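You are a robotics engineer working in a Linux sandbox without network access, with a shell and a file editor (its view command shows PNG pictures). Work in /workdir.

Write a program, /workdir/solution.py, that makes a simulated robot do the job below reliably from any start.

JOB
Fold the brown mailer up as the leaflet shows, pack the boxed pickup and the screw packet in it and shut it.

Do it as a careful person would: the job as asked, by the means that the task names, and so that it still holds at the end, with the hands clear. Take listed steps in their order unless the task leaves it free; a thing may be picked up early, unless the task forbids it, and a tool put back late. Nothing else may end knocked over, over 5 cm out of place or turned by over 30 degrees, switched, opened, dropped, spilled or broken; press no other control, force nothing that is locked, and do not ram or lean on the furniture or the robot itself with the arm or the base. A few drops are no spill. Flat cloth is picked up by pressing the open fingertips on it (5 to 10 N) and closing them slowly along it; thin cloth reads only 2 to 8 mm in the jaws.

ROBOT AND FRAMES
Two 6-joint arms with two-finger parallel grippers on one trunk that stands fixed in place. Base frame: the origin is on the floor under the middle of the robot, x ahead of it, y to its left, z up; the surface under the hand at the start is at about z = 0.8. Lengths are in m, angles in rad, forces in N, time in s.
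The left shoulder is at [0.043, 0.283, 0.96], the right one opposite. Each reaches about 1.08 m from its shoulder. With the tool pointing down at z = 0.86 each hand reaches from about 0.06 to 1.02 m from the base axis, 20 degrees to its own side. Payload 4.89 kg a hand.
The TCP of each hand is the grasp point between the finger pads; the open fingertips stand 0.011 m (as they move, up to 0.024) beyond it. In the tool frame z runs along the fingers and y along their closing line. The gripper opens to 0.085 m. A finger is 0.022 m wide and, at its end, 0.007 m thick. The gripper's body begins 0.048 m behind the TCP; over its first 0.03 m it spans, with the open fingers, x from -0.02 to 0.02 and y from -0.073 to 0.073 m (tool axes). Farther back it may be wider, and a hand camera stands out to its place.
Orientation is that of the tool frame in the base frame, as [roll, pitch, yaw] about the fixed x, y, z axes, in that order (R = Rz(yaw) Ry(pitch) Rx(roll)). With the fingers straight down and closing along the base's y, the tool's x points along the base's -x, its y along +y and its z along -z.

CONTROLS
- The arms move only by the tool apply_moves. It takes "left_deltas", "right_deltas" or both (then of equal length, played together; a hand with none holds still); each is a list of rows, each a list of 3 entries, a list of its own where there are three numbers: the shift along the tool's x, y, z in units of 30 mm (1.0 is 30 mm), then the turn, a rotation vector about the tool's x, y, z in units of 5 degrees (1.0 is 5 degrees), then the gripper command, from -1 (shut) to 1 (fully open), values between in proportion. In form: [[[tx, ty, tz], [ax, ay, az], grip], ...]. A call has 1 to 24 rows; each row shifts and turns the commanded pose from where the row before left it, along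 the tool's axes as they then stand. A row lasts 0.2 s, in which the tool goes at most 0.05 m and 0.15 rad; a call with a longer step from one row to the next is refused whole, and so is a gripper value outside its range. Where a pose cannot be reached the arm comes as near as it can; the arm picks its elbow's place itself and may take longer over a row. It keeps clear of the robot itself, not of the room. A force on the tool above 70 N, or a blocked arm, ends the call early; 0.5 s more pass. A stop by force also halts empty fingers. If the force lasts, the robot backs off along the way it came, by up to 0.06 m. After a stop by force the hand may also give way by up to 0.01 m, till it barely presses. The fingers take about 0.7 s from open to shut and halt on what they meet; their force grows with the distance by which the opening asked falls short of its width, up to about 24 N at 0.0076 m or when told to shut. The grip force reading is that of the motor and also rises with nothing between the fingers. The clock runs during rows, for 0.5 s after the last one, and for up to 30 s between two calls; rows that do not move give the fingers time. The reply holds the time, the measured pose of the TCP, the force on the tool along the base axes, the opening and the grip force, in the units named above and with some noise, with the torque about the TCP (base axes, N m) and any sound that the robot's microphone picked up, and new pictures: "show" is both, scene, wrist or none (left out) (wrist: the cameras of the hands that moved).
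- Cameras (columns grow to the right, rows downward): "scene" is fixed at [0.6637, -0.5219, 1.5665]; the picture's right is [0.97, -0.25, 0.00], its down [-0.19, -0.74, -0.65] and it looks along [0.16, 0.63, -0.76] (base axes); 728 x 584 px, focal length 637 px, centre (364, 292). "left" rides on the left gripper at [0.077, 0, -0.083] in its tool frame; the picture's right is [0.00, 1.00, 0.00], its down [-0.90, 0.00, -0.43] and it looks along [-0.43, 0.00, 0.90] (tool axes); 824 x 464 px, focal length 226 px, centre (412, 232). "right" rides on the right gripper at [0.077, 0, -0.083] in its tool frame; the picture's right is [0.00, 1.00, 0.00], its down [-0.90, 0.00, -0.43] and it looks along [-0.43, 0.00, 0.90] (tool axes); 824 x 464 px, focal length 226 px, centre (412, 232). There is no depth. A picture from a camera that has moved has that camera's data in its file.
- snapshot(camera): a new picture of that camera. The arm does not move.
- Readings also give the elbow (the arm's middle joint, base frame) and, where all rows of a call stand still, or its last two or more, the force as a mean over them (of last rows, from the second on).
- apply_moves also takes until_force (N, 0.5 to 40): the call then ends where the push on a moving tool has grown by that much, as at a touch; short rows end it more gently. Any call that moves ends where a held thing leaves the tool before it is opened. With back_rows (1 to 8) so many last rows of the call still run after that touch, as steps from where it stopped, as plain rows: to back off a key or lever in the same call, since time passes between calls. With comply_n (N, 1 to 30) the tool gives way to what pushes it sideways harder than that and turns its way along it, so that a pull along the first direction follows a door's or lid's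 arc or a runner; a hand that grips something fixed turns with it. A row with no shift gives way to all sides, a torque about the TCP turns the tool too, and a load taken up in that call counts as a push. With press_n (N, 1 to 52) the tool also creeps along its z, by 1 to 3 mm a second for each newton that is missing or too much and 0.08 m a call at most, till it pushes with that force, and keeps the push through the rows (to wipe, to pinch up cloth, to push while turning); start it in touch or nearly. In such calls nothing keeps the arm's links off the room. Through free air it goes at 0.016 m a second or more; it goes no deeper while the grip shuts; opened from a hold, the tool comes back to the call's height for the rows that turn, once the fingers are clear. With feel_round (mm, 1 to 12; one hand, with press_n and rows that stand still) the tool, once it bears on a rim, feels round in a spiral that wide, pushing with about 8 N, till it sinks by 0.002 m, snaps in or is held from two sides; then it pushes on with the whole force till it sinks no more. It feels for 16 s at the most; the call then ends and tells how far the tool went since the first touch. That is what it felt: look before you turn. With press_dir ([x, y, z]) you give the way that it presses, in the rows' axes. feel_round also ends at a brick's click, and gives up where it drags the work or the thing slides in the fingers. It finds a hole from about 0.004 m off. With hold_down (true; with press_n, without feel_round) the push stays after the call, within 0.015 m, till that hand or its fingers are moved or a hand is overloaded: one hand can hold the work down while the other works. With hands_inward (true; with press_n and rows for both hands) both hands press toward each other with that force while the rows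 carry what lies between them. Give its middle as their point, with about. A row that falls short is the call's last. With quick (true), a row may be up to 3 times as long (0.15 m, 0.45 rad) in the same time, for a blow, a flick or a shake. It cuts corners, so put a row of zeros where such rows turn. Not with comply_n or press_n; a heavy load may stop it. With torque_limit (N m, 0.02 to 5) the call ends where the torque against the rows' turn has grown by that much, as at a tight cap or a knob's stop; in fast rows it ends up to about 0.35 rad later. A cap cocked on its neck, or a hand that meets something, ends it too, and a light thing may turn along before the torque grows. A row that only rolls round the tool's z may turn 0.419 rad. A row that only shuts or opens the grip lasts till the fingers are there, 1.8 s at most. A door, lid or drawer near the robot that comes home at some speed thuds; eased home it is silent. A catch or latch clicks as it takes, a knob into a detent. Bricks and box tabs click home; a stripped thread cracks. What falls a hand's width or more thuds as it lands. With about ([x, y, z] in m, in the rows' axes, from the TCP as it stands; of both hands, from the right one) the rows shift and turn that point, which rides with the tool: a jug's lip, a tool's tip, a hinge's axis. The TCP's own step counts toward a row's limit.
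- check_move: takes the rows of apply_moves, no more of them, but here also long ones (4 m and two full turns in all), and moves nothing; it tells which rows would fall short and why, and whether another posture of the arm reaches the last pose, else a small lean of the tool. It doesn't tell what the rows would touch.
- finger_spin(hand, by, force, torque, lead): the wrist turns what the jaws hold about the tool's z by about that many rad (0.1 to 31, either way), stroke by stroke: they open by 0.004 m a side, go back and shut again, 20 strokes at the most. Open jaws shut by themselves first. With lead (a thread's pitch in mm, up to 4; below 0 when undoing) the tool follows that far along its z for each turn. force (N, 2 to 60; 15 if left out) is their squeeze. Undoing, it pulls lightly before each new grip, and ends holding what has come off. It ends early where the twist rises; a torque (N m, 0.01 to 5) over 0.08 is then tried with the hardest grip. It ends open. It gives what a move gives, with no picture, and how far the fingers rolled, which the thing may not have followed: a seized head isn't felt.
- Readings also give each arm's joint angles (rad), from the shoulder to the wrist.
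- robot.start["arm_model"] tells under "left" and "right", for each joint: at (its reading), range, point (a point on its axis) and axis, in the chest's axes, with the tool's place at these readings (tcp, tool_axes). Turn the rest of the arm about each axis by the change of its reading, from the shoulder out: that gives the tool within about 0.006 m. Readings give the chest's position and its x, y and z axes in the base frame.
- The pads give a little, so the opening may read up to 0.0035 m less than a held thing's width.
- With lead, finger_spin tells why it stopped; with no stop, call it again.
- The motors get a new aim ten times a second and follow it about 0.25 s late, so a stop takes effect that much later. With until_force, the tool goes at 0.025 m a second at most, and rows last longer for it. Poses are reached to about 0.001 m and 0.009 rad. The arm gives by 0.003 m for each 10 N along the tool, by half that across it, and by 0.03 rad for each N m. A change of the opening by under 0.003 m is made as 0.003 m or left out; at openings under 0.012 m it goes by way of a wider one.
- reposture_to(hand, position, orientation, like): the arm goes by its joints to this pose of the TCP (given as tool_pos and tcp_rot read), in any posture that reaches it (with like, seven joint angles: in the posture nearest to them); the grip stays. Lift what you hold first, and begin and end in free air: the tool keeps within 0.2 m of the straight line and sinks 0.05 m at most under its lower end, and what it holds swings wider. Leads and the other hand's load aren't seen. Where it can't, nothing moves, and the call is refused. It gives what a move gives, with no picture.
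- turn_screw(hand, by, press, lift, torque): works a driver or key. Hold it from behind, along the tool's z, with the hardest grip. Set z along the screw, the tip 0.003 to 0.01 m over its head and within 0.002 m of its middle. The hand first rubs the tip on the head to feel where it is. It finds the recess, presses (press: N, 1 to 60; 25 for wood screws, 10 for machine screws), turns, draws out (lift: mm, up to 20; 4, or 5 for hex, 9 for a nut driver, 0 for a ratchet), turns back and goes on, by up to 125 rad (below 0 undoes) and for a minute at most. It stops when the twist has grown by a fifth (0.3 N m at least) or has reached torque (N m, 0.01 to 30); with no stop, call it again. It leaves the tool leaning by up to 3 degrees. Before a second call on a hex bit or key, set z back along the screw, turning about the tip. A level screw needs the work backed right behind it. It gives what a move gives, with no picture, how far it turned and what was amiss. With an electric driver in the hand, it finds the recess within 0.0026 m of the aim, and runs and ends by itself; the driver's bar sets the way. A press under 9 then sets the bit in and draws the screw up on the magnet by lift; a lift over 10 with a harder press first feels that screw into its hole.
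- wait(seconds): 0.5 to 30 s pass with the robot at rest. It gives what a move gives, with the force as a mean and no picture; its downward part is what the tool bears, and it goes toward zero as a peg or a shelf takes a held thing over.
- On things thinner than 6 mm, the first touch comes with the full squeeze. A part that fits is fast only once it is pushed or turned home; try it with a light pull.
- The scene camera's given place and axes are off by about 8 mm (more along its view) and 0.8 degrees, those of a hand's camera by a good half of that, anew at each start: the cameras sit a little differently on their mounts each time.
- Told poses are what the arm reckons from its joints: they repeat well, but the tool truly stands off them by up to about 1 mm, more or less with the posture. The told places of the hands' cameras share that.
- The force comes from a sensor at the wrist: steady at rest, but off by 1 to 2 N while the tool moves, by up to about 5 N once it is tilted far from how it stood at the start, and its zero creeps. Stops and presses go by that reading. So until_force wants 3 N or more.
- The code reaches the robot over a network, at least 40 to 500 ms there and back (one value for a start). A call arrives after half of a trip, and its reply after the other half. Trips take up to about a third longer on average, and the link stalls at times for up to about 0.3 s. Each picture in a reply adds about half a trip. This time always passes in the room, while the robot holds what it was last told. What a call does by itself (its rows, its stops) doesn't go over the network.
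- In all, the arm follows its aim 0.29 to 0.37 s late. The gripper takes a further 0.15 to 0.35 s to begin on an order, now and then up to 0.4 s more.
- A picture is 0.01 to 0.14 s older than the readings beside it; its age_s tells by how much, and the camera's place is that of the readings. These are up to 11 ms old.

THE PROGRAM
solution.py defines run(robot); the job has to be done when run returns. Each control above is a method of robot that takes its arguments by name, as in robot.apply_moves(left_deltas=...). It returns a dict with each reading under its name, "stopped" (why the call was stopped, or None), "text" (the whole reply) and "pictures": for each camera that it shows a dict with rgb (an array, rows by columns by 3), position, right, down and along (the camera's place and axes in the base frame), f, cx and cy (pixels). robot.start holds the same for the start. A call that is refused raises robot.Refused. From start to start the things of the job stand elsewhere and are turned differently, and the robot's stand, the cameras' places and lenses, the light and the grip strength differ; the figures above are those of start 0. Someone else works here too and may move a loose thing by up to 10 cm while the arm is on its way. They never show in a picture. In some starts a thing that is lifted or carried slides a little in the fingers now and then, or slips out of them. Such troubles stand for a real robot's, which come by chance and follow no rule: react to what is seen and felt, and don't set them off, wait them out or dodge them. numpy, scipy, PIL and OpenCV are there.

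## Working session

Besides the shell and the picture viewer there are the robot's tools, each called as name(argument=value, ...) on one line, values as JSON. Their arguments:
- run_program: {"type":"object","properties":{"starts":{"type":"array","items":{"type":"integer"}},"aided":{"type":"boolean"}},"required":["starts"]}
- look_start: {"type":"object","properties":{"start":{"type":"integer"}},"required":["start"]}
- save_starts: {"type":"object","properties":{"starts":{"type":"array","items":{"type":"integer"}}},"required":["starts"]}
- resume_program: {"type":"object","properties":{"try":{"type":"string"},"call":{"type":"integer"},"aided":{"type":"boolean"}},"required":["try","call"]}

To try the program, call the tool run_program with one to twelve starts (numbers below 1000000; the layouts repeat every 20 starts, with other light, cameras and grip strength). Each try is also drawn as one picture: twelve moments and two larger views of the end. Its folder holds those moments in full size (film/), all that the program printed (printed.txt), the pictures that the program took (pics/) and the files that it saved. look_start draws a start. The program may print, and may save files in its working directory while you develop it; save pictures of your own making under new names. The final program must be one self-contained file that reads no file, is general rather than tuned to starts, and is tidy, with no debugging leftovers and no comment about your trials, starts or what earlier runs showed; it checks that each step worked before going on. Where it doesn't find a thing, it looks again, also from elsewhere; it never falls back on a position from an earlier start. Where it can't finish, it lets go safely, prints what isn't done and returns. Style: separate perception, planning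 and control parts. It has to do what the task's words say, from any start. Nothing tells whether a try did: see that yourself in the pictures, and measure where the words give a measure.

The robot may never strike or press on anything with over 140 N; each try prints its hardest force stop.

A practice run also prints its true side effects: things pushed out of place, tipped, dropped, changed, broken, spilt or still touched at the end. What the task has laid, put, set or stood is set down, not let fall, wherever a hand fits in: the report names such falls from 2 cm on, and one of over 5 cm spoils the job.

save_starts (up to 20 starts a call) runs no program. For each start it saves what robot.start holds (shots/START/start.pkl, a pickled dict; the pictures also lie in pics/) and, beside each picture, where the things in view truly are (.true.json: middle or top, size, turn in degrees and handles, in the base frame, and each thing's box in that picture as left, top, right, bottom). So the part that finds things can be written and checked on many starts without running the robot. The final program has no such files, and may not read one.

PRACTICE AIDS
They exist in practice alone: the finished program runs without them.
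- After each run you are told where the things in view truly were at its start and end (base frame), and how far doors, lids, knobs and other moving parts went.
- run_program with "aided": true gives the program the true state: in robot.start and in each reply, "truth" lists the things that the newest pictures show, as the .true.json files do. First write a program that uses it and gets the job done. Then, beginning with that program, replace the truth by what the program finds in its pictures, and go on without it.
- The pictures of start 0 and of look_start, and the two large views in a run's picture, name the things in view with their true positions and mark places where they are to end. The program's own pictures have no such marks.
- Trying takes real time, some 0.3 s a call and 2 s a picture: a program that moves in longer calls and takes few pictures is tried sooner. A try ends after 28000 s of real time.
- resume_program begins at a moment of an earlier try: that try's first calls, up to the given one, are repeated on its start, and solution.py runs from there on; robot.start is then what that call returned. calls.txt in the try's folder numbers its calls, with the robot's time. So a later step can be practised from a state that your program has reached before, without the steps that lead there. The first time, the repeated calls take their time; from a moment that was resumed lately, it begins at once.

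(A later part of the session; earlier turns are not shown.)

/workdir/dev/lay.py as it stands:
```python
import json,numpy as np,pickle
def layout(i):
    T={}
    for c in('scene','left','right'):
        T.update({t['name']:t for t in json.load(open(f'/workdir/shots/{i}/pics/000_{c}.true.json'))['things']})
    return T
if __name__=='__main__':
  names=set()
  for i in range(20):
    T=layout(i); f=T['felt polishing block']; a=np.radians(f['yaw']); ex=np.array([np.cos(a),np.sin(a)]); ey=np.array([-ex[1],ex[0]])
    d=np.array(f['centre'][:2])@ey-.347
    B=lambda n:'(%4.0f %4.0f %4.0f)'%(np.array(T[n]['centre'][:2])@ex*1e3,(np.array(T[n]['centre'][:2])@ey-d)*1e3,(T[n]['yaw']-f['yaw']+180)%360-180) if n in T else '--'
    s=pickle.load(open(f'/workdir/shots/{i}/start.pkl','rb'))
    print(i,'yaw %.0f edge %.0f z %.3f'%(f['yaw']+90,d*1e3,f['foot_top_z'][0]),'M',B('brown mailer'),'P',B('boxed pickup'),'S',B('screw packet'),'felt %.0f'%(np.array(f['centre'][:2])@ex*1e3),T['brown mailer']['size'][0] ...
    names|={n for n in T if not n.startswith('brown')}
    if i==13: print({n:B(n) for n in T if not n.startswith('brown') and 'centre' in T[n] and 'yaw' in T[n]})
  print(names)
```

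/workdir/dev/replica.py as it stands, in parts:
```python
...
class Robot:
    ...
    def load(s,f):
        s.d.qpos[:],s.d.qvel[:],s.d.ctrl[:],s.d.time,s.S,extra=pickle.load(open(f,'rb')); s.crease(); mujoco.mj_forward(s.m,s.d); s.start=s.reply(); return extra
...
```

```bash
cd /workdir && tail -n 24 runs/060_start10916/calls.txt | tr '\n' ';'; ls runs/060_start10916/pics | grep png | tail -9 | tr '\n' ' '; python3 - <<'EOF'
exec(open('dev/pt.py').read())
for run in sorted(glob.glob('runs/05[12]_*')+glob.glob('runs/047_*')):
    try: L=pickle.load(open(run+'/log.pkl','rb'))
    except: continue
    out=[]
    for tag,h in (('pack1','left'),('pack2','right')):
        l=[o for n,t,o in L if t==tag]
        k=[i for i,o in enumerate(l) if o[h+'_tool_pos'][2]<.835]
        if len(k)>1: out+=['%.1f>%.1f/%.0f>%.1f dt%.1f |'%(l[k[0]][h+'_width']*1e3,l[k[1]][h+'_width']*1e3,l[k[1]][h+'_finger_force'],l[k[1]+1][h+'_width']*1e3,l[k[1]]['time_s']-l[k[0]]['time_s'])]
    print(run[5:],*out)
EOF
```

```text
456 1213.1 s apply_moves;457 1213.3 s snapshot;458 1213.7 s snapshot;459 1215.8 s apply_moves;460 1216.1 s snapshot;461 1216.5 s snapshot;462 1224.1 s apply_moves;463 1224.4 s snapshot;464 1224.8 s check_move;465 1228.4 s apply_moves;466 1228.6 s snapshot;467 1230.4 s apply_moves;468 1230.7 s snapshot;469 1232.5 s apply_moves;470 1234.7 s apply_moves;471 1236.9 s apply_moves;472 1238.5 s apply_moves;473 1240.7 s apply_moves;474 1245.5 s apply_moves;475 1245.8 s snapshot;476 1246.3 s snapshot;477 1248.4 s apply_moves;478 1248.7 s snapshot;479 1249.1 s snapshot;512_right.png 513_left.png 515_left.png 518_left.png 520_left.png 527_right.png 528_left.png 530_right.png 531_left.png 047_start12 62.5>36.0/41>36.0 dt2.7 | 85.3>58.5/36>58.5 dt2.9 |
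047_start15 62.0>36.0/31>36.0 dt1.7 | 85.2>58.8/30>59.6 dt2.0 |
047_start5 62.3>36.1/28>36.1 dt2.8 | 85.1>58.9/22>58.9 dt2.8 |
047_start8 61.2>36.0/23>36.0 dt2.0 | 84.8>58.9/21>58.9 dt2.5 |
051_start0 61.5>35.9/19>35.9 dt2.3 | 85.3>58.4/22>58.4 dt3.7 |
051_start10 61.7>36.0/29>36.0 dt2.1 | 84.9>58.3/33>58.3 dt2.7 |
051_start11 61.4>35.9/27>35.9 dt2.3 | 85.1>57.3/20>57.3 dt2.8 |
051_start16 62.4>36.0/34>36.0 dt2.9 | 85.2>58.8/24>58.8 dt2.9 |
051_start18 61.9>36.0/24>36.0 dt1.9 | 85.3>58.3/27>58.3 dt2.6 |
051_start2 61.9>35.9/35>35.9 dt1.9 | 85.3>58.5/27>58.5 dt2.6 |
051_start4 63.7>35.8/20>35.8 dt2.1 | 85.1>58.9/22>58.9 dt2.7 |
051_start6 62.4>35.8/35>35.8 dt2.5 | 85.1>58.9/22>58.9 dt2.6 |
052_start1 61.9>35.9/24>35.9 dt1.9 | 85.1>58.7/22>58.7 dt2.6 |
052_start13
052_start14 62.1>35.8/28>35.8 dt1.9 | 85.1>57.0/27>57.0 dt2.6 |
052_start19 62.0>36.0/25>36.0 dt2.3 | 85.3>58.9/23>58.9 dt2.9 |
052_start3 62.0>36.0/35>36.0 dt1.9 | 85.1>56.4/22>56.1 dt2.6 |
052_start4 62.1>35.8/20>35.8 dt2.2 | 85.1>58.9/23>58.9 dt2.8 |
052_start9 62.4>36.0/36>36.0 dt2.9 | 84.7>57.6/21>57.6 dt2.9 |
```

```bash
cd /workdir && ls && cat src/40_arms.py && wc -l src/*.py
```

```text
dev
old
pics
runs
shots
solution.py
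src
st
start0
view
# ---------------------------------------------------------------------------
# Control
# ---------------------------------------------------------------------------

Pace = namedtuple("Pace", "mm degrees")
FAST, CARRYING, STEADY = Pace(36, 8), Pace(20, 6), Pace(14, 5)
BRISK, SLOW, CREEP = Pace(10, 5), Pace(6, 4), Pace(2.5, 2)
ROWS_PER_CALL = 24
TOUCH, LOST = "as much as was asked", "left the tool"


class Trouble(Exception):
    """A step did not go as planned."""


class Leg:
    """The straight way between two poses. On a half turn the camera passes on the robot's side."""

    def __init__(self, a, b):
        before, after = (np.degrees(np.arctan2(-pose.axes[1, 0], -pose.axes[0, 0])) for pose in (a, b))
        self.a, self.b, self.swing = a, b, after - before if abs(after - before) > 160 else 0.0
        self.spin = Rotation.from_matrix((turn(Z, self.swing) @ a.axes).T @ b.axes).as_rotvec(degrees=True)

    def rows(self, pace):
        return int(np.ceil(max(np.linalg.norm(self.b.position - self.a.position) / pace.mm,
                               (abs(self.swing) + np.linalg.norm(self.spin)) / pace.degrees, 1)))

    def at(self, share):
        a, b = self.a, self.b
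        return Pose(a.position + (b.position - a.position) * share,
                    turn(Z, self.swing * share) @ a.axes @ turn(self.spin, share),
                    a.opening + (b.opening - a.opening) * share)


class Arms:
    """Turns lists of poses into rows and keeps track of what each hand was last told."""

    def __init__(self, robot):
        self.robot = robot
        self.reading = robot.start
        self.told = {side: self.measured(side) for side in HAND}
        self.clicked = False
        self.holding = {}

    def measured(self, side):
        name = HAND[side]
        return Pose(1000 * np.array(self.reading[name + "_tool_pos"], float),
                    Rotation.from_euler("xyz", self.reading[name + "_tcp_rot"]).as_matrix(),
                    float(np.clip(1000 * self.reading[name + "_width"], 0, FULLY_OPEN)))

    def force(self, side):
        return np.array(self.reading[HAND[side] + "_force"], float)

    def reaches(self, side, pose):
        rows = {HAND[side] + "_deltas": [self._row(self.told[side], pose)]}
        return "short" not in self.robot.check_move(**rows)["text"]

    def move(self, side, path, pace=FAST, feel=None):
        return self.move_both({side: path}, pace, feel)

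    def move_both(self, paths, pace=FAST, feel=None):
        """Follow the paths. With `feel` (N), stop at such a touch and return True."""
        steps = self._subdivide({s: p if isinstance(p, list) else [p] for s, p in paths.items()}, pace)
        count = len(next(iter(steps.values()))) - 1
        options = {"until_force": feel} if feel else {}
        for first in range(0, count, ROWS_PER_CALL):
            part = {side: poses[first:first + ROWS_PER_CALL + 1] for side, poses in steps.items()}
            rows = {HAND[side] + "_deltas": [self._row(a, b) for a, b in zip(poses, poses[1:])]
                    for side, poses in part.items()}
            self.reading = self.robot.apply_moves(**rows, **options)
            self.clicked |= "click" in self.reading["text"]
            short = re.search(".*out of reach.*", self.reading["text"])
            stop = self.reading["stopped"] or (short and short.group())
            if not stop:
                self.told.update({side: poses[-1] for side, poses in part.items()})
                continue
            idle = {side: [self.told[side]] for side in HAND if side not in steps}
            done = first + self._note_stop(part, stop)
            if feel and TOUCH in stop:
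                return True
            if LOST not in stop or any(f"{HAND[side]} hand" in stop for side in self.holding):
                raise Trouble(stop)
            # Card that slides out from between the fingers is no reason to halt a fold.
            rest = {side: poses[min(done + 1, count):] for side, poses in steps.items()}
            return self.move_both({**idle, **rest}, pace, feel)
        return False

    def rest(self, seconds):
        self.reading = self.robot.wait(seconds=float(seconds))

    def grip(self, side, opening):
        self.move(side, [self.told[side]._replace(opening=opening)] * 3)

    def shift(self, side, by, pace=FAST, feel=None):
        pose = self.told[side]
        return self.move(side, pose._replace(position=pose.position + by), pace, feel)

    def back_out(self, side, distance, pace=STEADY):
        self.shift(side, -distance * self.told[side].axes[:, 2], pace)

    def _subdivide(self, paths, pace):
        steps = {side: [self.told[side]] for side in paths}
        for index in range(max(map(len, paths.values()))):
            legs = {side: Leg(steps[side][-1], path[min(index, len(path) - 1)]) for side, path in paths.items()}
            count = max(leg.rows(pace) for leg in legs.values())
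            for side, leg in legs.items():
                steps[side] += [leg.at(row / count) for row in range(1, count + 1)]
        return steps

    @staticmethod
    def _row(a, b):
        shift = a.axes.T @ (b.position - a.position) / 30
        spin = Rotation.from_matrix(a.axes.T @ b.axes).as_rotvec(degrees=True) / 5
        return [shift.tolist(), spin.tolist(), float(np.clip(2 * b.opening / FULLY_OPEN - 1, -1, 1))]

    def _note_stop(self, part, stop):
        """Take up the pose from which the next call will start; return the row that stopped."""
        row = re.search(r"row (\d+)", stop)
        if self.reading["stopped"] and TOUCH not in stop:
            self.told = {side: self.measured(side)._replace(opening=self.told[side].opening) for side in HAND}
        for side, poses in part.items():
            index = min(int(row.group(1)), len(poses) - 1) if row else len(poses) - 1
            a, b, now = poses[index - 1], poses[index], self.measured(side)
            line = b.position - a.position
            if TOUCH in stop and line @ line > 1e-6 and np.allclose(a.axes, b.axes):
                along = (now.position - a.position) @ line / (line @ line)
                self.told[side] = b._replace(position=a.position + line * along)
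            else:
                self.told[side] = now._replace(opening=b.opening)
        return index
   83 src/10_geometry.py
   56 src/20_mailer.py
  391 src/30_perception.py
  292 src/35_planning.py
  130 src/40_arms.py
  500 src/50_job.py
 1452 total
```

```bash
cd /workdir && cat src/50_job.py
```

```text
# ---------------------------------------------------------------------------
# The job: perception, planning and control put together, step by step.
# ---------------------------------------------------------------------------

Step = namedtuple("Step", "name do done")
ATTEMPTS = 4
HOLDING_FORCE, SEATING_FORCE = 21, 13


class Job:
    """The steps of the leaflet. Each is done from a fresh look and checked by the next."""

    def __init__(self, robot):
        self.arms, self.eyes = Arms(robot), Eyes(robot)
        self.shoulders = {side: 1000 * np.array(robot.start["arm_model"][name]["point"][1], float)
                          for side, name in HAND.items()}
        self.level = BENCH_HEIGHT
        self.bench = self.mailer = self.last_seen = None
        self.packed = []

    def frame(self, side=RIGHT):
        return Frame((*self.mailer.frame.origin[:2], self.level), self.mailer.frame.yaw, side)

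    def ahead(self, side):
        return Frame(self.level * Z, -90, side)

    def fold(self, name):
        return self.mailer.folds[name]

    def expect(self, folds):
        self.mailer = refolded(self.mailer, folds)

    def expect_at(self, place):
        self.mailer = self.mailer._replace(frame=Frame((*place.origin[:2], self.mailer.frame.origin[2]), place.yaw))

    # Looking

    def travel(self, goals):
        """Up, across above everything that is being folded, and down to the goals."""
        self.arms.move_both({side: [raised(pose, max(0, self.level + 245 - pose.position[2]))
                                    for pose in (self.arms.told[side], goal)] + [goal]
                             for side, goal in goals.items()})

    def views_from(self, frame, stations):
        views = []
        for point, lean, opening in stations:
            self.travel({side: frame.seen_from(side).pose(point, attitude(*lean), opening) for side in HAND})
            views += self.eyes.views()
        return views

    def over_mailer(self, nearest, farthest, offset=0.0):
        x, y, _ = self.frame().moved(*HUB).origin
        return Frame((np.clip(x + offset, nearest, farthest), np.clip(y, -150, 150), self.level), -90)

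    def survey(self):
        """Find the blank, calibrate the cameras on it, and find the edge of the bench."""
        for x, y in ((0, 0), (50, 40), (-50, -30), (0, 80)):
            wide = self.views_from(self.ahead(RIGHT).moved(x, y), SURVEY_STATIONS)
            self.mailer = find_blank(wide[-2:])
            close = self.views_from(self.over_mailer(430, 760), CALIBRATION_STATIONS)
            mounts, blank = calibrate(self.mailer, close)
            blank = right_way_round(blank, close)
            if not all(shows(blank, close[first:first + 2]) for first in range(0, len(close), 2)):
                continue
            for view in wide:
                view.remount(mounts[view.side])
            self.eyes.mounts, self.mailer, self.last_seen = mounts, blank, blank
            # The pictures give the bench's height to a few mm; where they agree, the told one is finer.
            height = blank.frame.origin[2]
            self.level = BENCH_HEIGHT if abs(height - BENCH_HEIGHT) < 5 else height
            self.bench = find_bench(wide[:-2], height)
            if self.bench:
                return
        raise Trouble("the blank or the edge of the bench isn't to be seen")

    def look(self):
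        for offset in (0, 100, -100):
            stand = self.over_mailer(400, 690, offset)
            views = self.views_from(stand, look_stations(stand))
            found = track_mailer(self.last_seen, self.mailer, views)
            if found:
                self.mailer = self.last_seen = found
                self.packed = [item for item in (PICKUP, SCREWS)
                               if all(lies_in(item, found.frame, view) for view in views[-2:])]
                return
        raise Trouble("the mailer isn't to be seen")

    def glance(self, side):
        if has_moved(self.mailer, self.eyes.view(side)):
            raise Trouble("the mailer isn't where it was")

    def spot(self, item, near=None):
        fits = [fit for fit in spot_item(item, self.eyes.view(item.hand), self.level)
                if fit[0] > 0.7 or (near and fit[0] > 0.6 and fit[1].near(near, 20, 360))]
        return max(fits, key=lambda fit: fit[0])[1] if fits else None

    def find(self, item):
        for point, lean, opening in ITEM_STATIONS:
            self.travel({item.hand: self.ahead(item.hand).pose(point, attitude(*lean), opening)})
            place = self.spot(item)
            if place:
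                return place
        raise Trouble(f"the {item.name} isn't to be seen")

    # Ways of handling card

    def bear_down(self, poses, force):
        """The arms give, each by its own amount: aim below the poses till they push with the force."""
        arms = self.arms
        arms.move_both({side: raised(pose, 6) for side, pose in poses.items()}, STEADY)
        free = {side: arms.force(side)[2] for side in poses}
        depth, lack = dict.fromkeys(poses, force / 3), dict.fromkeys(poses, 1.0)
        for _ in range(5):
            depth = {side: min(depth[side] * np.clip(lack[side], 0.4, 3) ** 0.8, 26) for side in poses}
            arms.move_both({side: [raised(pose, -depth[side])] * 3 for side, pose in poses.items()}, CREEP)
            lack = {side: force / max(arms.force(side)[2] - free[side], 1) for side in poses}
            if all(0.8 < share < 1.2 for share in lack.values()):
                break
        return depth

    def drag(self, paths, force):
        """Press shut fingertips on what lies under the paths' beginnings and draw it along them."""
        depth = self.bear_down({side: path[0] for side, path in paths.items()}, force)
        self.arms.move_both({side: [raised(pose, -depth[side]) for pose in paths[side][1:]] for side in paths}, STEADY)
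        self.arms.move_both({side: raised(paths[side][-1], 25) for side in paths}, STEADY)

    def hold_down(self, side, x, y, lean=(28, 0, 0)):
        pose = holding_pose(self.frame(side), x, y, lean)
        self.arms.move(side, [raised(pose, 130), raised(pose, 80)])
        self.glance(-side)
        self.bear_down({side: pose}, HOLDING_FORCE)

    def lift_off(self, side):
        self.arms.shift(side, 110 * Z, STEADY)

    def pinch(self, side, pose, far=50, farther=120):
        self.arms.move(side, [drawn_back(pose, farther), drawn_back(pose, far)])
        if not self.arms.holding:
            self.glance(-side)
        self.arms.move(side, pose, STEADY)
        self.arms.grip(side, 0)
        self.arms.holding[side] = None

    def pinch_front(self, side):
        self.pinch(side, drawn_back(front_pinch(self.frame(side), self.fold("front wall"), 30), 1))

    def unpinch(self, side, far=90):
        del self.arms.holding[side]
        self.arms.grip(side, 25)
        self.arms.back_out(side, far)

    def push(self, side, path, back_to, pace=SLOW, dwell=0):
        """Fold along the path, let the crease set, then let the panel spring back against the finger."""
        self.arms.move(side, path[0], STEADY)
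        self.arms.move(side, path, pace)
        if dwell:
            self.arms.rest(dwell)
        self.arms.move(side, path[back_to:][::-1], STEADY)

    def set_down(self, side, lowest):
        """Lower a held item until it bears on something, and let go of it."""
        grasp = self.arms.holding.pop(side)
        self.arms.move(side, lowest, CREEP, feel=3.5)
        self.arms.shift(side, 1.5 * Z)
        self.arms.grip(side, grasp.width + 4)
        self.arms.shift(side, 60 * Z, STEADY)

    def let_go(self):
        """Leave whatever the hands are at, gently: first the working hand, then the holding one."""
        arms = self.arms
        for side in sorted(HAND, key=lambda hand: hand in arms.holding):
            pose = arms.told[side]
            with suppress(Trouble):
                if arms.holding.get(side) and arms.measured(side).opening > pose.opening + 3:
                    self.set_down(side, raised(pose, self.level + tip_reach(pose.opening) + 3 - pose.position[2]))
                elif pose.position[2] < self.level + 200:
                    arms.holding.pop(side, None)
                    arms.grip(side, max(pose.opening, 25))
                    arms.back_out(side, 70)
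        arms.holding.clear()

    # The steps

    def slide_to_edge(self):
        for _ in range(12):
            stroke = next_slide(self.frame(), self.bench)
            if stroke is None:
                return
            start, end = stroke
            paths = {side: slide_path(start, end, side) for side in HAND}
            self.arms.move_both({side: raised(path[0], 60) for side, path in paths.items()})
            self.glance(RIGHT)
            self.drag(paths, 10)
            self.expect_at(Frame(end.origin, self.frame().yaw + end.yaw - start.yaw).moved(-HUB[0], -HUB[1]))
            self.look()
        raise Trouble("the blank doesn't slide to the edge of the bench")

    def lift_front(self):
        self.slide_to_edge()
        path = hook_front_path(self.frame())
        self.hold_down(LEFT, 15, 3, (28, 6, 0))
        self.arms.move(RIGHT, [raised(path[0], 120), raised(path[0], 35)])
        if self.arms.move(RIGHT, path[0], SLOW, feel=6):
            self.bench = self.bench.moved(y=-15)
            raise Trouble("the front wall doesn't overhang the bench")
        self.arms.move(RIGHT, path[1:], SLOW)
        self.lift_off(LEFT)
        self.expect({"front wall": 47})

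    def crease_front(self):
        path = crease_front_path(self.frame())
        self.hold_down(LEFT, 15, 32, (28, 14, 0))
        self.expect({"front wall": 88, "left front ear": -18, "right front ear": -18})
        self.arms.move(RIGHT, [raised(path[0], 110), raised(path[0], 45)])
        self.push(RIGHT, path, 0, dwell=12)
        self.lift_off(LEFT)

    def carry(self, place):
        front = self.fold("front wall")
        self.pinch_front(LEFT)
        self.arms.move(LEFT, front_pinch(self.frame(LEFT), front, lift=2), SLOW)
        self.expect_at(place)
        self.arms.move(LEFT, [front_pinch(self.frame(LEFT), front, lift=lift) for lift in (2, 0)], STEADY)
        self.unpinch(LEFT)

    def lift_back(self):
        """Tilt the blank by its front wall, get a finger under the lid, and swing that up."""
        arms, frame, front = self.arms, self.frame(LEFT), self.fold("front wall")
        under, up = lift_back_paths(self.frame())
        hold = holding_pose(frame, 35, -24, (0, -12, -90))
        self.pinch_front(LEFT)
        self.expect({"back wall": 43})
        arms.move(LEFT, front_pinch(frame, front, lift=2), SLOW)
        arms.move(LEFT, [front_pinch(frame, front - 14 * third, lift=2 + 2.7 * third) for third in (1, 2, 3)], SLOW)
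        arms.move(RIGHT, [raised(under[0], 130), raised(under[0], 30)])
        arms.move(RIGHT, under, STEADY)
        arms.move(LEFT, [front_pinch(frame, front - 25, lift=5), front_pinch(frame, front - 8)], SLOW)
        self.unpinch(LEFT, 50)
        arms.move(LEFT, [raised(hold, 130), raised(hold, 80)])
        self.bear_down({LEFT: hold}, HOLDING_FORCE)
        self.push(RIGHT, up, 4, BRISK)
        arms.shift(RIGHT, self.frame().axes @ (60, 20, 0))
        arms.move(RIGHT, lookout(self.frame()))
        self.lift_off(LEFT)

    def crease_back(self):
        path = crease_back_path(self.frame(), self.fold("back wall"))
        self.hold_down(LEFT, 165, 0)
        self.expect({"back wall": 86, "left back ear": -10, "right back ear": -10})
        self.arms.move(RIGHT, [self.frame().pose((60, 150, 260), attitude(12, 0, -90)), raised(path[0], 60)])
        self.push(RIGHT, path, 4, BRISK, dwell=14)
        self.arms.back_out(RIGHT, 70)
        self.lift_off(LEFT)

    def open_ears(self, side):
        return [end for end, name in END.items() if self.fold(f"{HAND[side]} {name} ear") < 68]

    def fold_ears(self, side):
        self.hold_down(-side, 40, -6, (22, -1, 0))
        for end in self.open_ears(side):
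            path = ear_path(self.frame(side), end, self.fold(END[end] + " wall"))
            self.expect({f"{HAND[side]} {END[end]} ear": 84})
            self.arms.move(side, [raised(drawn_back(path[0], 60), 60), drawn_back(path[0], 60)])
            self.push(side, path, 12)
            self.arms.back_out(side, 80)
        self.lift_off(-side)

    def lift_side(self, side):
        """Tip the mailer by its front wall, get a finger under the side flap, and swing that up."""
        arms, other, front = self.arms, self.frame(-side), self.fold("front wall")
        under, up = lift_side_paths(self.frame(side))
        sag = 0 if self.locked(-side) else 18
        self.pinch_front(-side)
        self.expect({HAND[side] + " outer wall": 42})
        arms.move(-side, [front_pinch(other, front - sag / 2, lift=15, roll=4),
                          front_pinch(other, front - sag, lift=30 + sag / 3, roll=8)], SLOW)
        arms.move(side, under[:2])
        arms.move(side, under[2:], STEADY)
        arms.move(-side, [front_pinch(other, front), front_pinch(other, 89 + sag / 2, lift=-2)], SLOW)
        self.push(side, up, 3)
        arms.back_out(side, 60)
        self.unpinch(-side, 70)

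    def locked(self, side):
        outer, top, inner = map(self.fold, side_folds(side, LOCKED))
        return outer > 80 and top + inner > 155

    def roll_side(self, side):
        """The tab only finds its slot while the front and back walls stand square."""
        arms, frame = self.arms, self.frame(side)
        curled = self.fold(HAND[side] + " inner wall") > 25
        over, down = roll_again_paths(frame) if curled else roll_paths(frame)
        square = stand_back_path(frame, 50, min(self.fold("back wall"), 82), 100)
        self.pinch_front(-side)
        self.expect({**side_folds(side, LOCKED), "front wall": 88, "back wall": 88})
        arms.move(-side, front_pinch(self.frame(-side), 90, lift=-2), SLOW)
        self.travel({side: raised(square[0], 25)})
        self.push(side, square, 1, STEADY)
        self.travel({side: lookout(frame)})
        arms.move(side, [raised(over[0], 70)] * 2)
        arms.move(side, over[0], STEADY)
        arms.move(side, over, SLOW)
        arms.clicked = False
        arms.move(side, down, CREEP)
        self.lock_tab(side)
        self.unpinch(-side)

    def lock_tab(self, side):
        """Stroke the double wall downward until its tab clicks home; then seat it."""
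        arms, frame = self.arms, self.frame(side)
        for opening in (9.8, 9.0, 10.6, 8.4, 10.2, 9.4, 8.0, 7.0):
            arms.move(side, [astride(frame, 76, 15, 16)] + [astride(frame, 80, 19, opening)] * 3, SLOW)
            if arms.measured(side).opening > 25:
                arms.grip(side, 70)
                raise Trouble("the inner wall is jammed")
            arms.move(side, [astride(frame, 80, 4, opening)] * 4, Pace(1.5, 1))
            if arms.clicked:
                break
        arms.move(side, [astride(frame, 72, 9, 25)] * 3)
        arms.back_out(side, 80)
        if arms.clicked:
            top = frame.pose((80, -20, 62), attitude(0, -6, 0))
            arms.move(side, [raised(top, 25)] * 4)
            self.bear_down({side: top}, SEATING_FORCE)
            arms.move(side, raised(top, 25), STEADY)

    def bend_lid_back(self):
        """The lid has to lean back to leave room for the packing hand."""
        path = bend_lid_path(self.frame(LEFT))
        self.pinch_front(RIGHT)
        self.expect({"lid": -30})
        self.arms.move(LEFT, [raised(self.arms.told[LEFT], 60), raised(path[0], 70)])
        self.push(LEFT, path, 4, BRISK)
        self.unpinch(RIGHT)

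    def draw_nearer(self, item, place):
        path = draw_nearer_path(item, place, self.shoulders[item.hand])
        self.arms.move(item.hand, [drawn_back(path[0], 120), raised(path[0], 40)])
        self.drag({item.hand: path}, 6)

    def reach_for(self, item):
        """Come down over an item in stages, and begin again whenever it is seen elsewhere."""
        side, place = item.hand, None
        for _ in range(6):
            place = place or self.find(item)
            grasp = plan_grasp(item, place, self.shoulders[side])
            if not self.arms.reaches(side, raised(grasp.pose, 70)):
                self.draw_nearer(item, place)
                place = None
                continue
            self.arms.move(side, grasp.hover)
            aimed, place = place, self.spot(item, place)
            if not (place and place.alike(aimed, 15, 10)):
                continue
            self.arms.move(side, raised(plan_grasp(item, place, self.shoulders[side]).pose, 40))
            aimed, place = place, self.spot(item, place)
            if place and place.alike(aimed, 6, 5):
                return plan_grasp(item, place, self.shoulders[side])
            self.arms.move(side, grasp.hover)
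        raise Trouble(f"the {item.name} can't be reached")

    def pack(self, item):
        arms, side = self.arms, item.hand
        grasp = self.reach_for(item)
        way = way_into_box(self.frame(side), grasp)
        arms.move(side, grasp.pose, STEADY)
        arms.grip(side, way[0].opening)
        if abs(arms.measured(side).opening - grasp.width) > 6:
            arms.grip(side, grasp.pose.opening)
            raise Trouble(f"the {item.name} isn't between the fingers")
        arms.holding[side] = grasp
        arms.shift(side, 40 * Z, STEADY)
        arms.move(side, way[:1], CARRYING)
        self.glance(-side)
        arms.move(side, way[1:-1], CARRYING)
        arms.move(side, raised(way[-1], 36), STEADY)
        self.set_down(side, way[-1])

    def fold_wing(self, side, dwell):
        """A wing has to stay square by itself to pass the side wall; the longer held, the more it sets."""
        name, path = HAND[side] + " lid wing", wing_path(self.frame(side), self.fold("lid"))
        if self.fold(name) > 70:
            dwell = np.clip((89 - self.fold(name)) / 3, 0.5, 4)
        self.expect({name: 89})
        self.arms.move(side, [drawn_back(path[0], 60), drawn_back(path[0], 30)])
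        self.push(side, path, 11, dwell=dwell)
        self.arms.back_out(side, 50)

    def fold_right_wing(self):
        self.pinch(LEFT, lid_pinch(self.frame(LEFT), self.fold("lid")), 85, 115)
        self.fold_wing(RIGHT, 0.5)
        self.unpinch(LEFT)

    def fold_tuck(self):
        path = tuck_path(self.frame(), self.fold("lid"))
        self.pinch(LEFT, lid_pinch(self.frame(LEFT), self.fold("lid")), 85, 115)
        self.expect({"tuck flap": 66})
        self.travel({RIGHT: raised(path[0], 55)})
        self.push(RIGHT, path + path[-1:] * 8, 9)
        self.arms.shift(RIGHT, 40 * Z, STEADY)
        self.unpinch(LEFT)

    def fold_left_wing(self):
        pose = tuck_pinch(self.frame(), self.fold("lid"), self.fold("tuck flap"))
        self.travel({RIGHT: drawn_back(pose, 75)})
        self.pinch(RIGHT, pose, 45, 75)
        self.arms.shift(RIGHT, -2 * Z)
        self.fold_wing(LEFT, 0.9)
        self.arms.shift(RIGHT, 2 * Z)
        self.unpinch(RIGHT, 55)

    def swing_lid_in(self):
        """Catching a lid that leans forward would push the box away, so then the other hand backs it."""
        side, lid = RIGHT if wrapped(self.frame().yaw) < -86 else LEFT, min(self.fold("lid"), 60)
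        catch, swing, press = shut_paths(self.frame(side), lid)
        self.travel({side: raised(catch[0], 40)})
        self.glance(-side)
        if lid > 8:
            self.arms.move(-side, drawn_back(backstop(self.frame(-side)), 170))
            self.arms.move(-side, backstop(self.frame(-side)), STEADY)
        self.expect({"lid": 87, "tuck flap": 92})
        self.arms.move(side, catch + swing, SLOW)
        self.arms.move(side, press, CREEP, feel=18)
        self.arms.shift(side, 40 * Z, SLOW)
        if lid > 8:
            self.arms.back_out(-side, 100)

    def tucked_in(self):
        """Unless the tuck flap is inside the front wall, the lid springs halfway up."""
        return self.fold("lid") > 66 or self.fold("lid") + self.fold("tuck flap") > 166

    def shut_lid(self):
        if not self.tucked_in():
            self.swing_lid_in()
            self.look()
        if not self.tucked_in():
            raise Trouble("the tuck flap isn't inside the front wall")
        path = press_home_path(self.frame(), self.fold("lid"))
        self.arms.move(RIGHT, raised(path[0], 40))
        self.glance(LEFT)
        self.expect({"lid": 90, "tuck flap": 90})
        self.arms.move(RIGHT, path[0], STEADY)
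        self.arms.move(RIGHT, path, CREEP, feel=25)
        self.lift_off(RIGHT)

    def steps(self):
        def folding(name, do, panel, low, high=180):
            return Step(name, do, lambda: low < self.fold(panel) < high)

        def placing(name, distance, deepest):
            place = work_place(self.bench, distance, deepest)
            return Step(name, partial(self.carry, place), lambda: self.frame().near(place, 25, 5))

        yield folding("lift the front wall", self.lift_front, "front wall", 28)
        yield folding("stand the front wall up", self.crease_front, "front wall", 74)
        yield placing("draw the blank in from the edge", 450, 190)
        yield folding("lift the back wall", self.lift_back, "back wall", 28)
        yield folding("stand the back wall up", self.crease_back, "back wall", 74)
        yield placing("bring the mailer between the hands", 510, 290)
        for side, hand in HAND.items():
            yield Step(f"fold the {hand} ears in", partial(self.fold_ears, side),
                       lambda side=side: not self.open_ears(side))
        for side, hand in HAND.items():
            yield folding(f"lift the {hand} side wall", partial(self.lift_side, side), f"{hand} outer wall", 32)
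            yield Step(f"lock the {hand} side wall", partial(self.roll_side, side), partial(self.locked, side))
        yield placing("set the box straight", 510, 290)
        yield folding("lean the lid back", self.bend_lid_back, "lid", -90, -18)
        for item in (PICKUP, SCREWS):
            yield Step(f"pack the {item.name}", partial(self.pack, item), lambda item=item: item in self.packed)
        yield folding("fold the lid's right wing", self.fold_right_wing, "right lid wing", 85.5)
        yield folding("fold the tuck flap", self.fold_tuck, "tuck flap", 50)
        yield folding("fold the lid's left wing", self.fold_left_wing, "left lid wing", 85.5)
        yield folding("shut the lid", self.shut_lid, "lid", 85)

    def carry_out(self, step):
        for _ in range(ATTEMPTS):
            if step.done():
                return
            try:
                step.do()
            except Trouble as trouble:
                print(f"While trying to {step.name}: {trouble}")
                self.let_go()
            self.look()
        if not step.done():
            raise Trouble(f"{ATTEMPTS} attempts to {step.name} failed")


def run(robot):
    job, steps = Job(robot), []
    try:
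        job.survey()
        steps = list(job.steps())
        while steps:
            job.carry_out(steps[0])
            del steps[0]
        print("The mailer is folded, packed and shut.")
    except (Trouble, robot.Refused) as trouble:
        job.let_go()
        print(f"Stopped: {trouble}. Not done: {', '.join(step.name for step in steps) or 'the whole job'}.")
```

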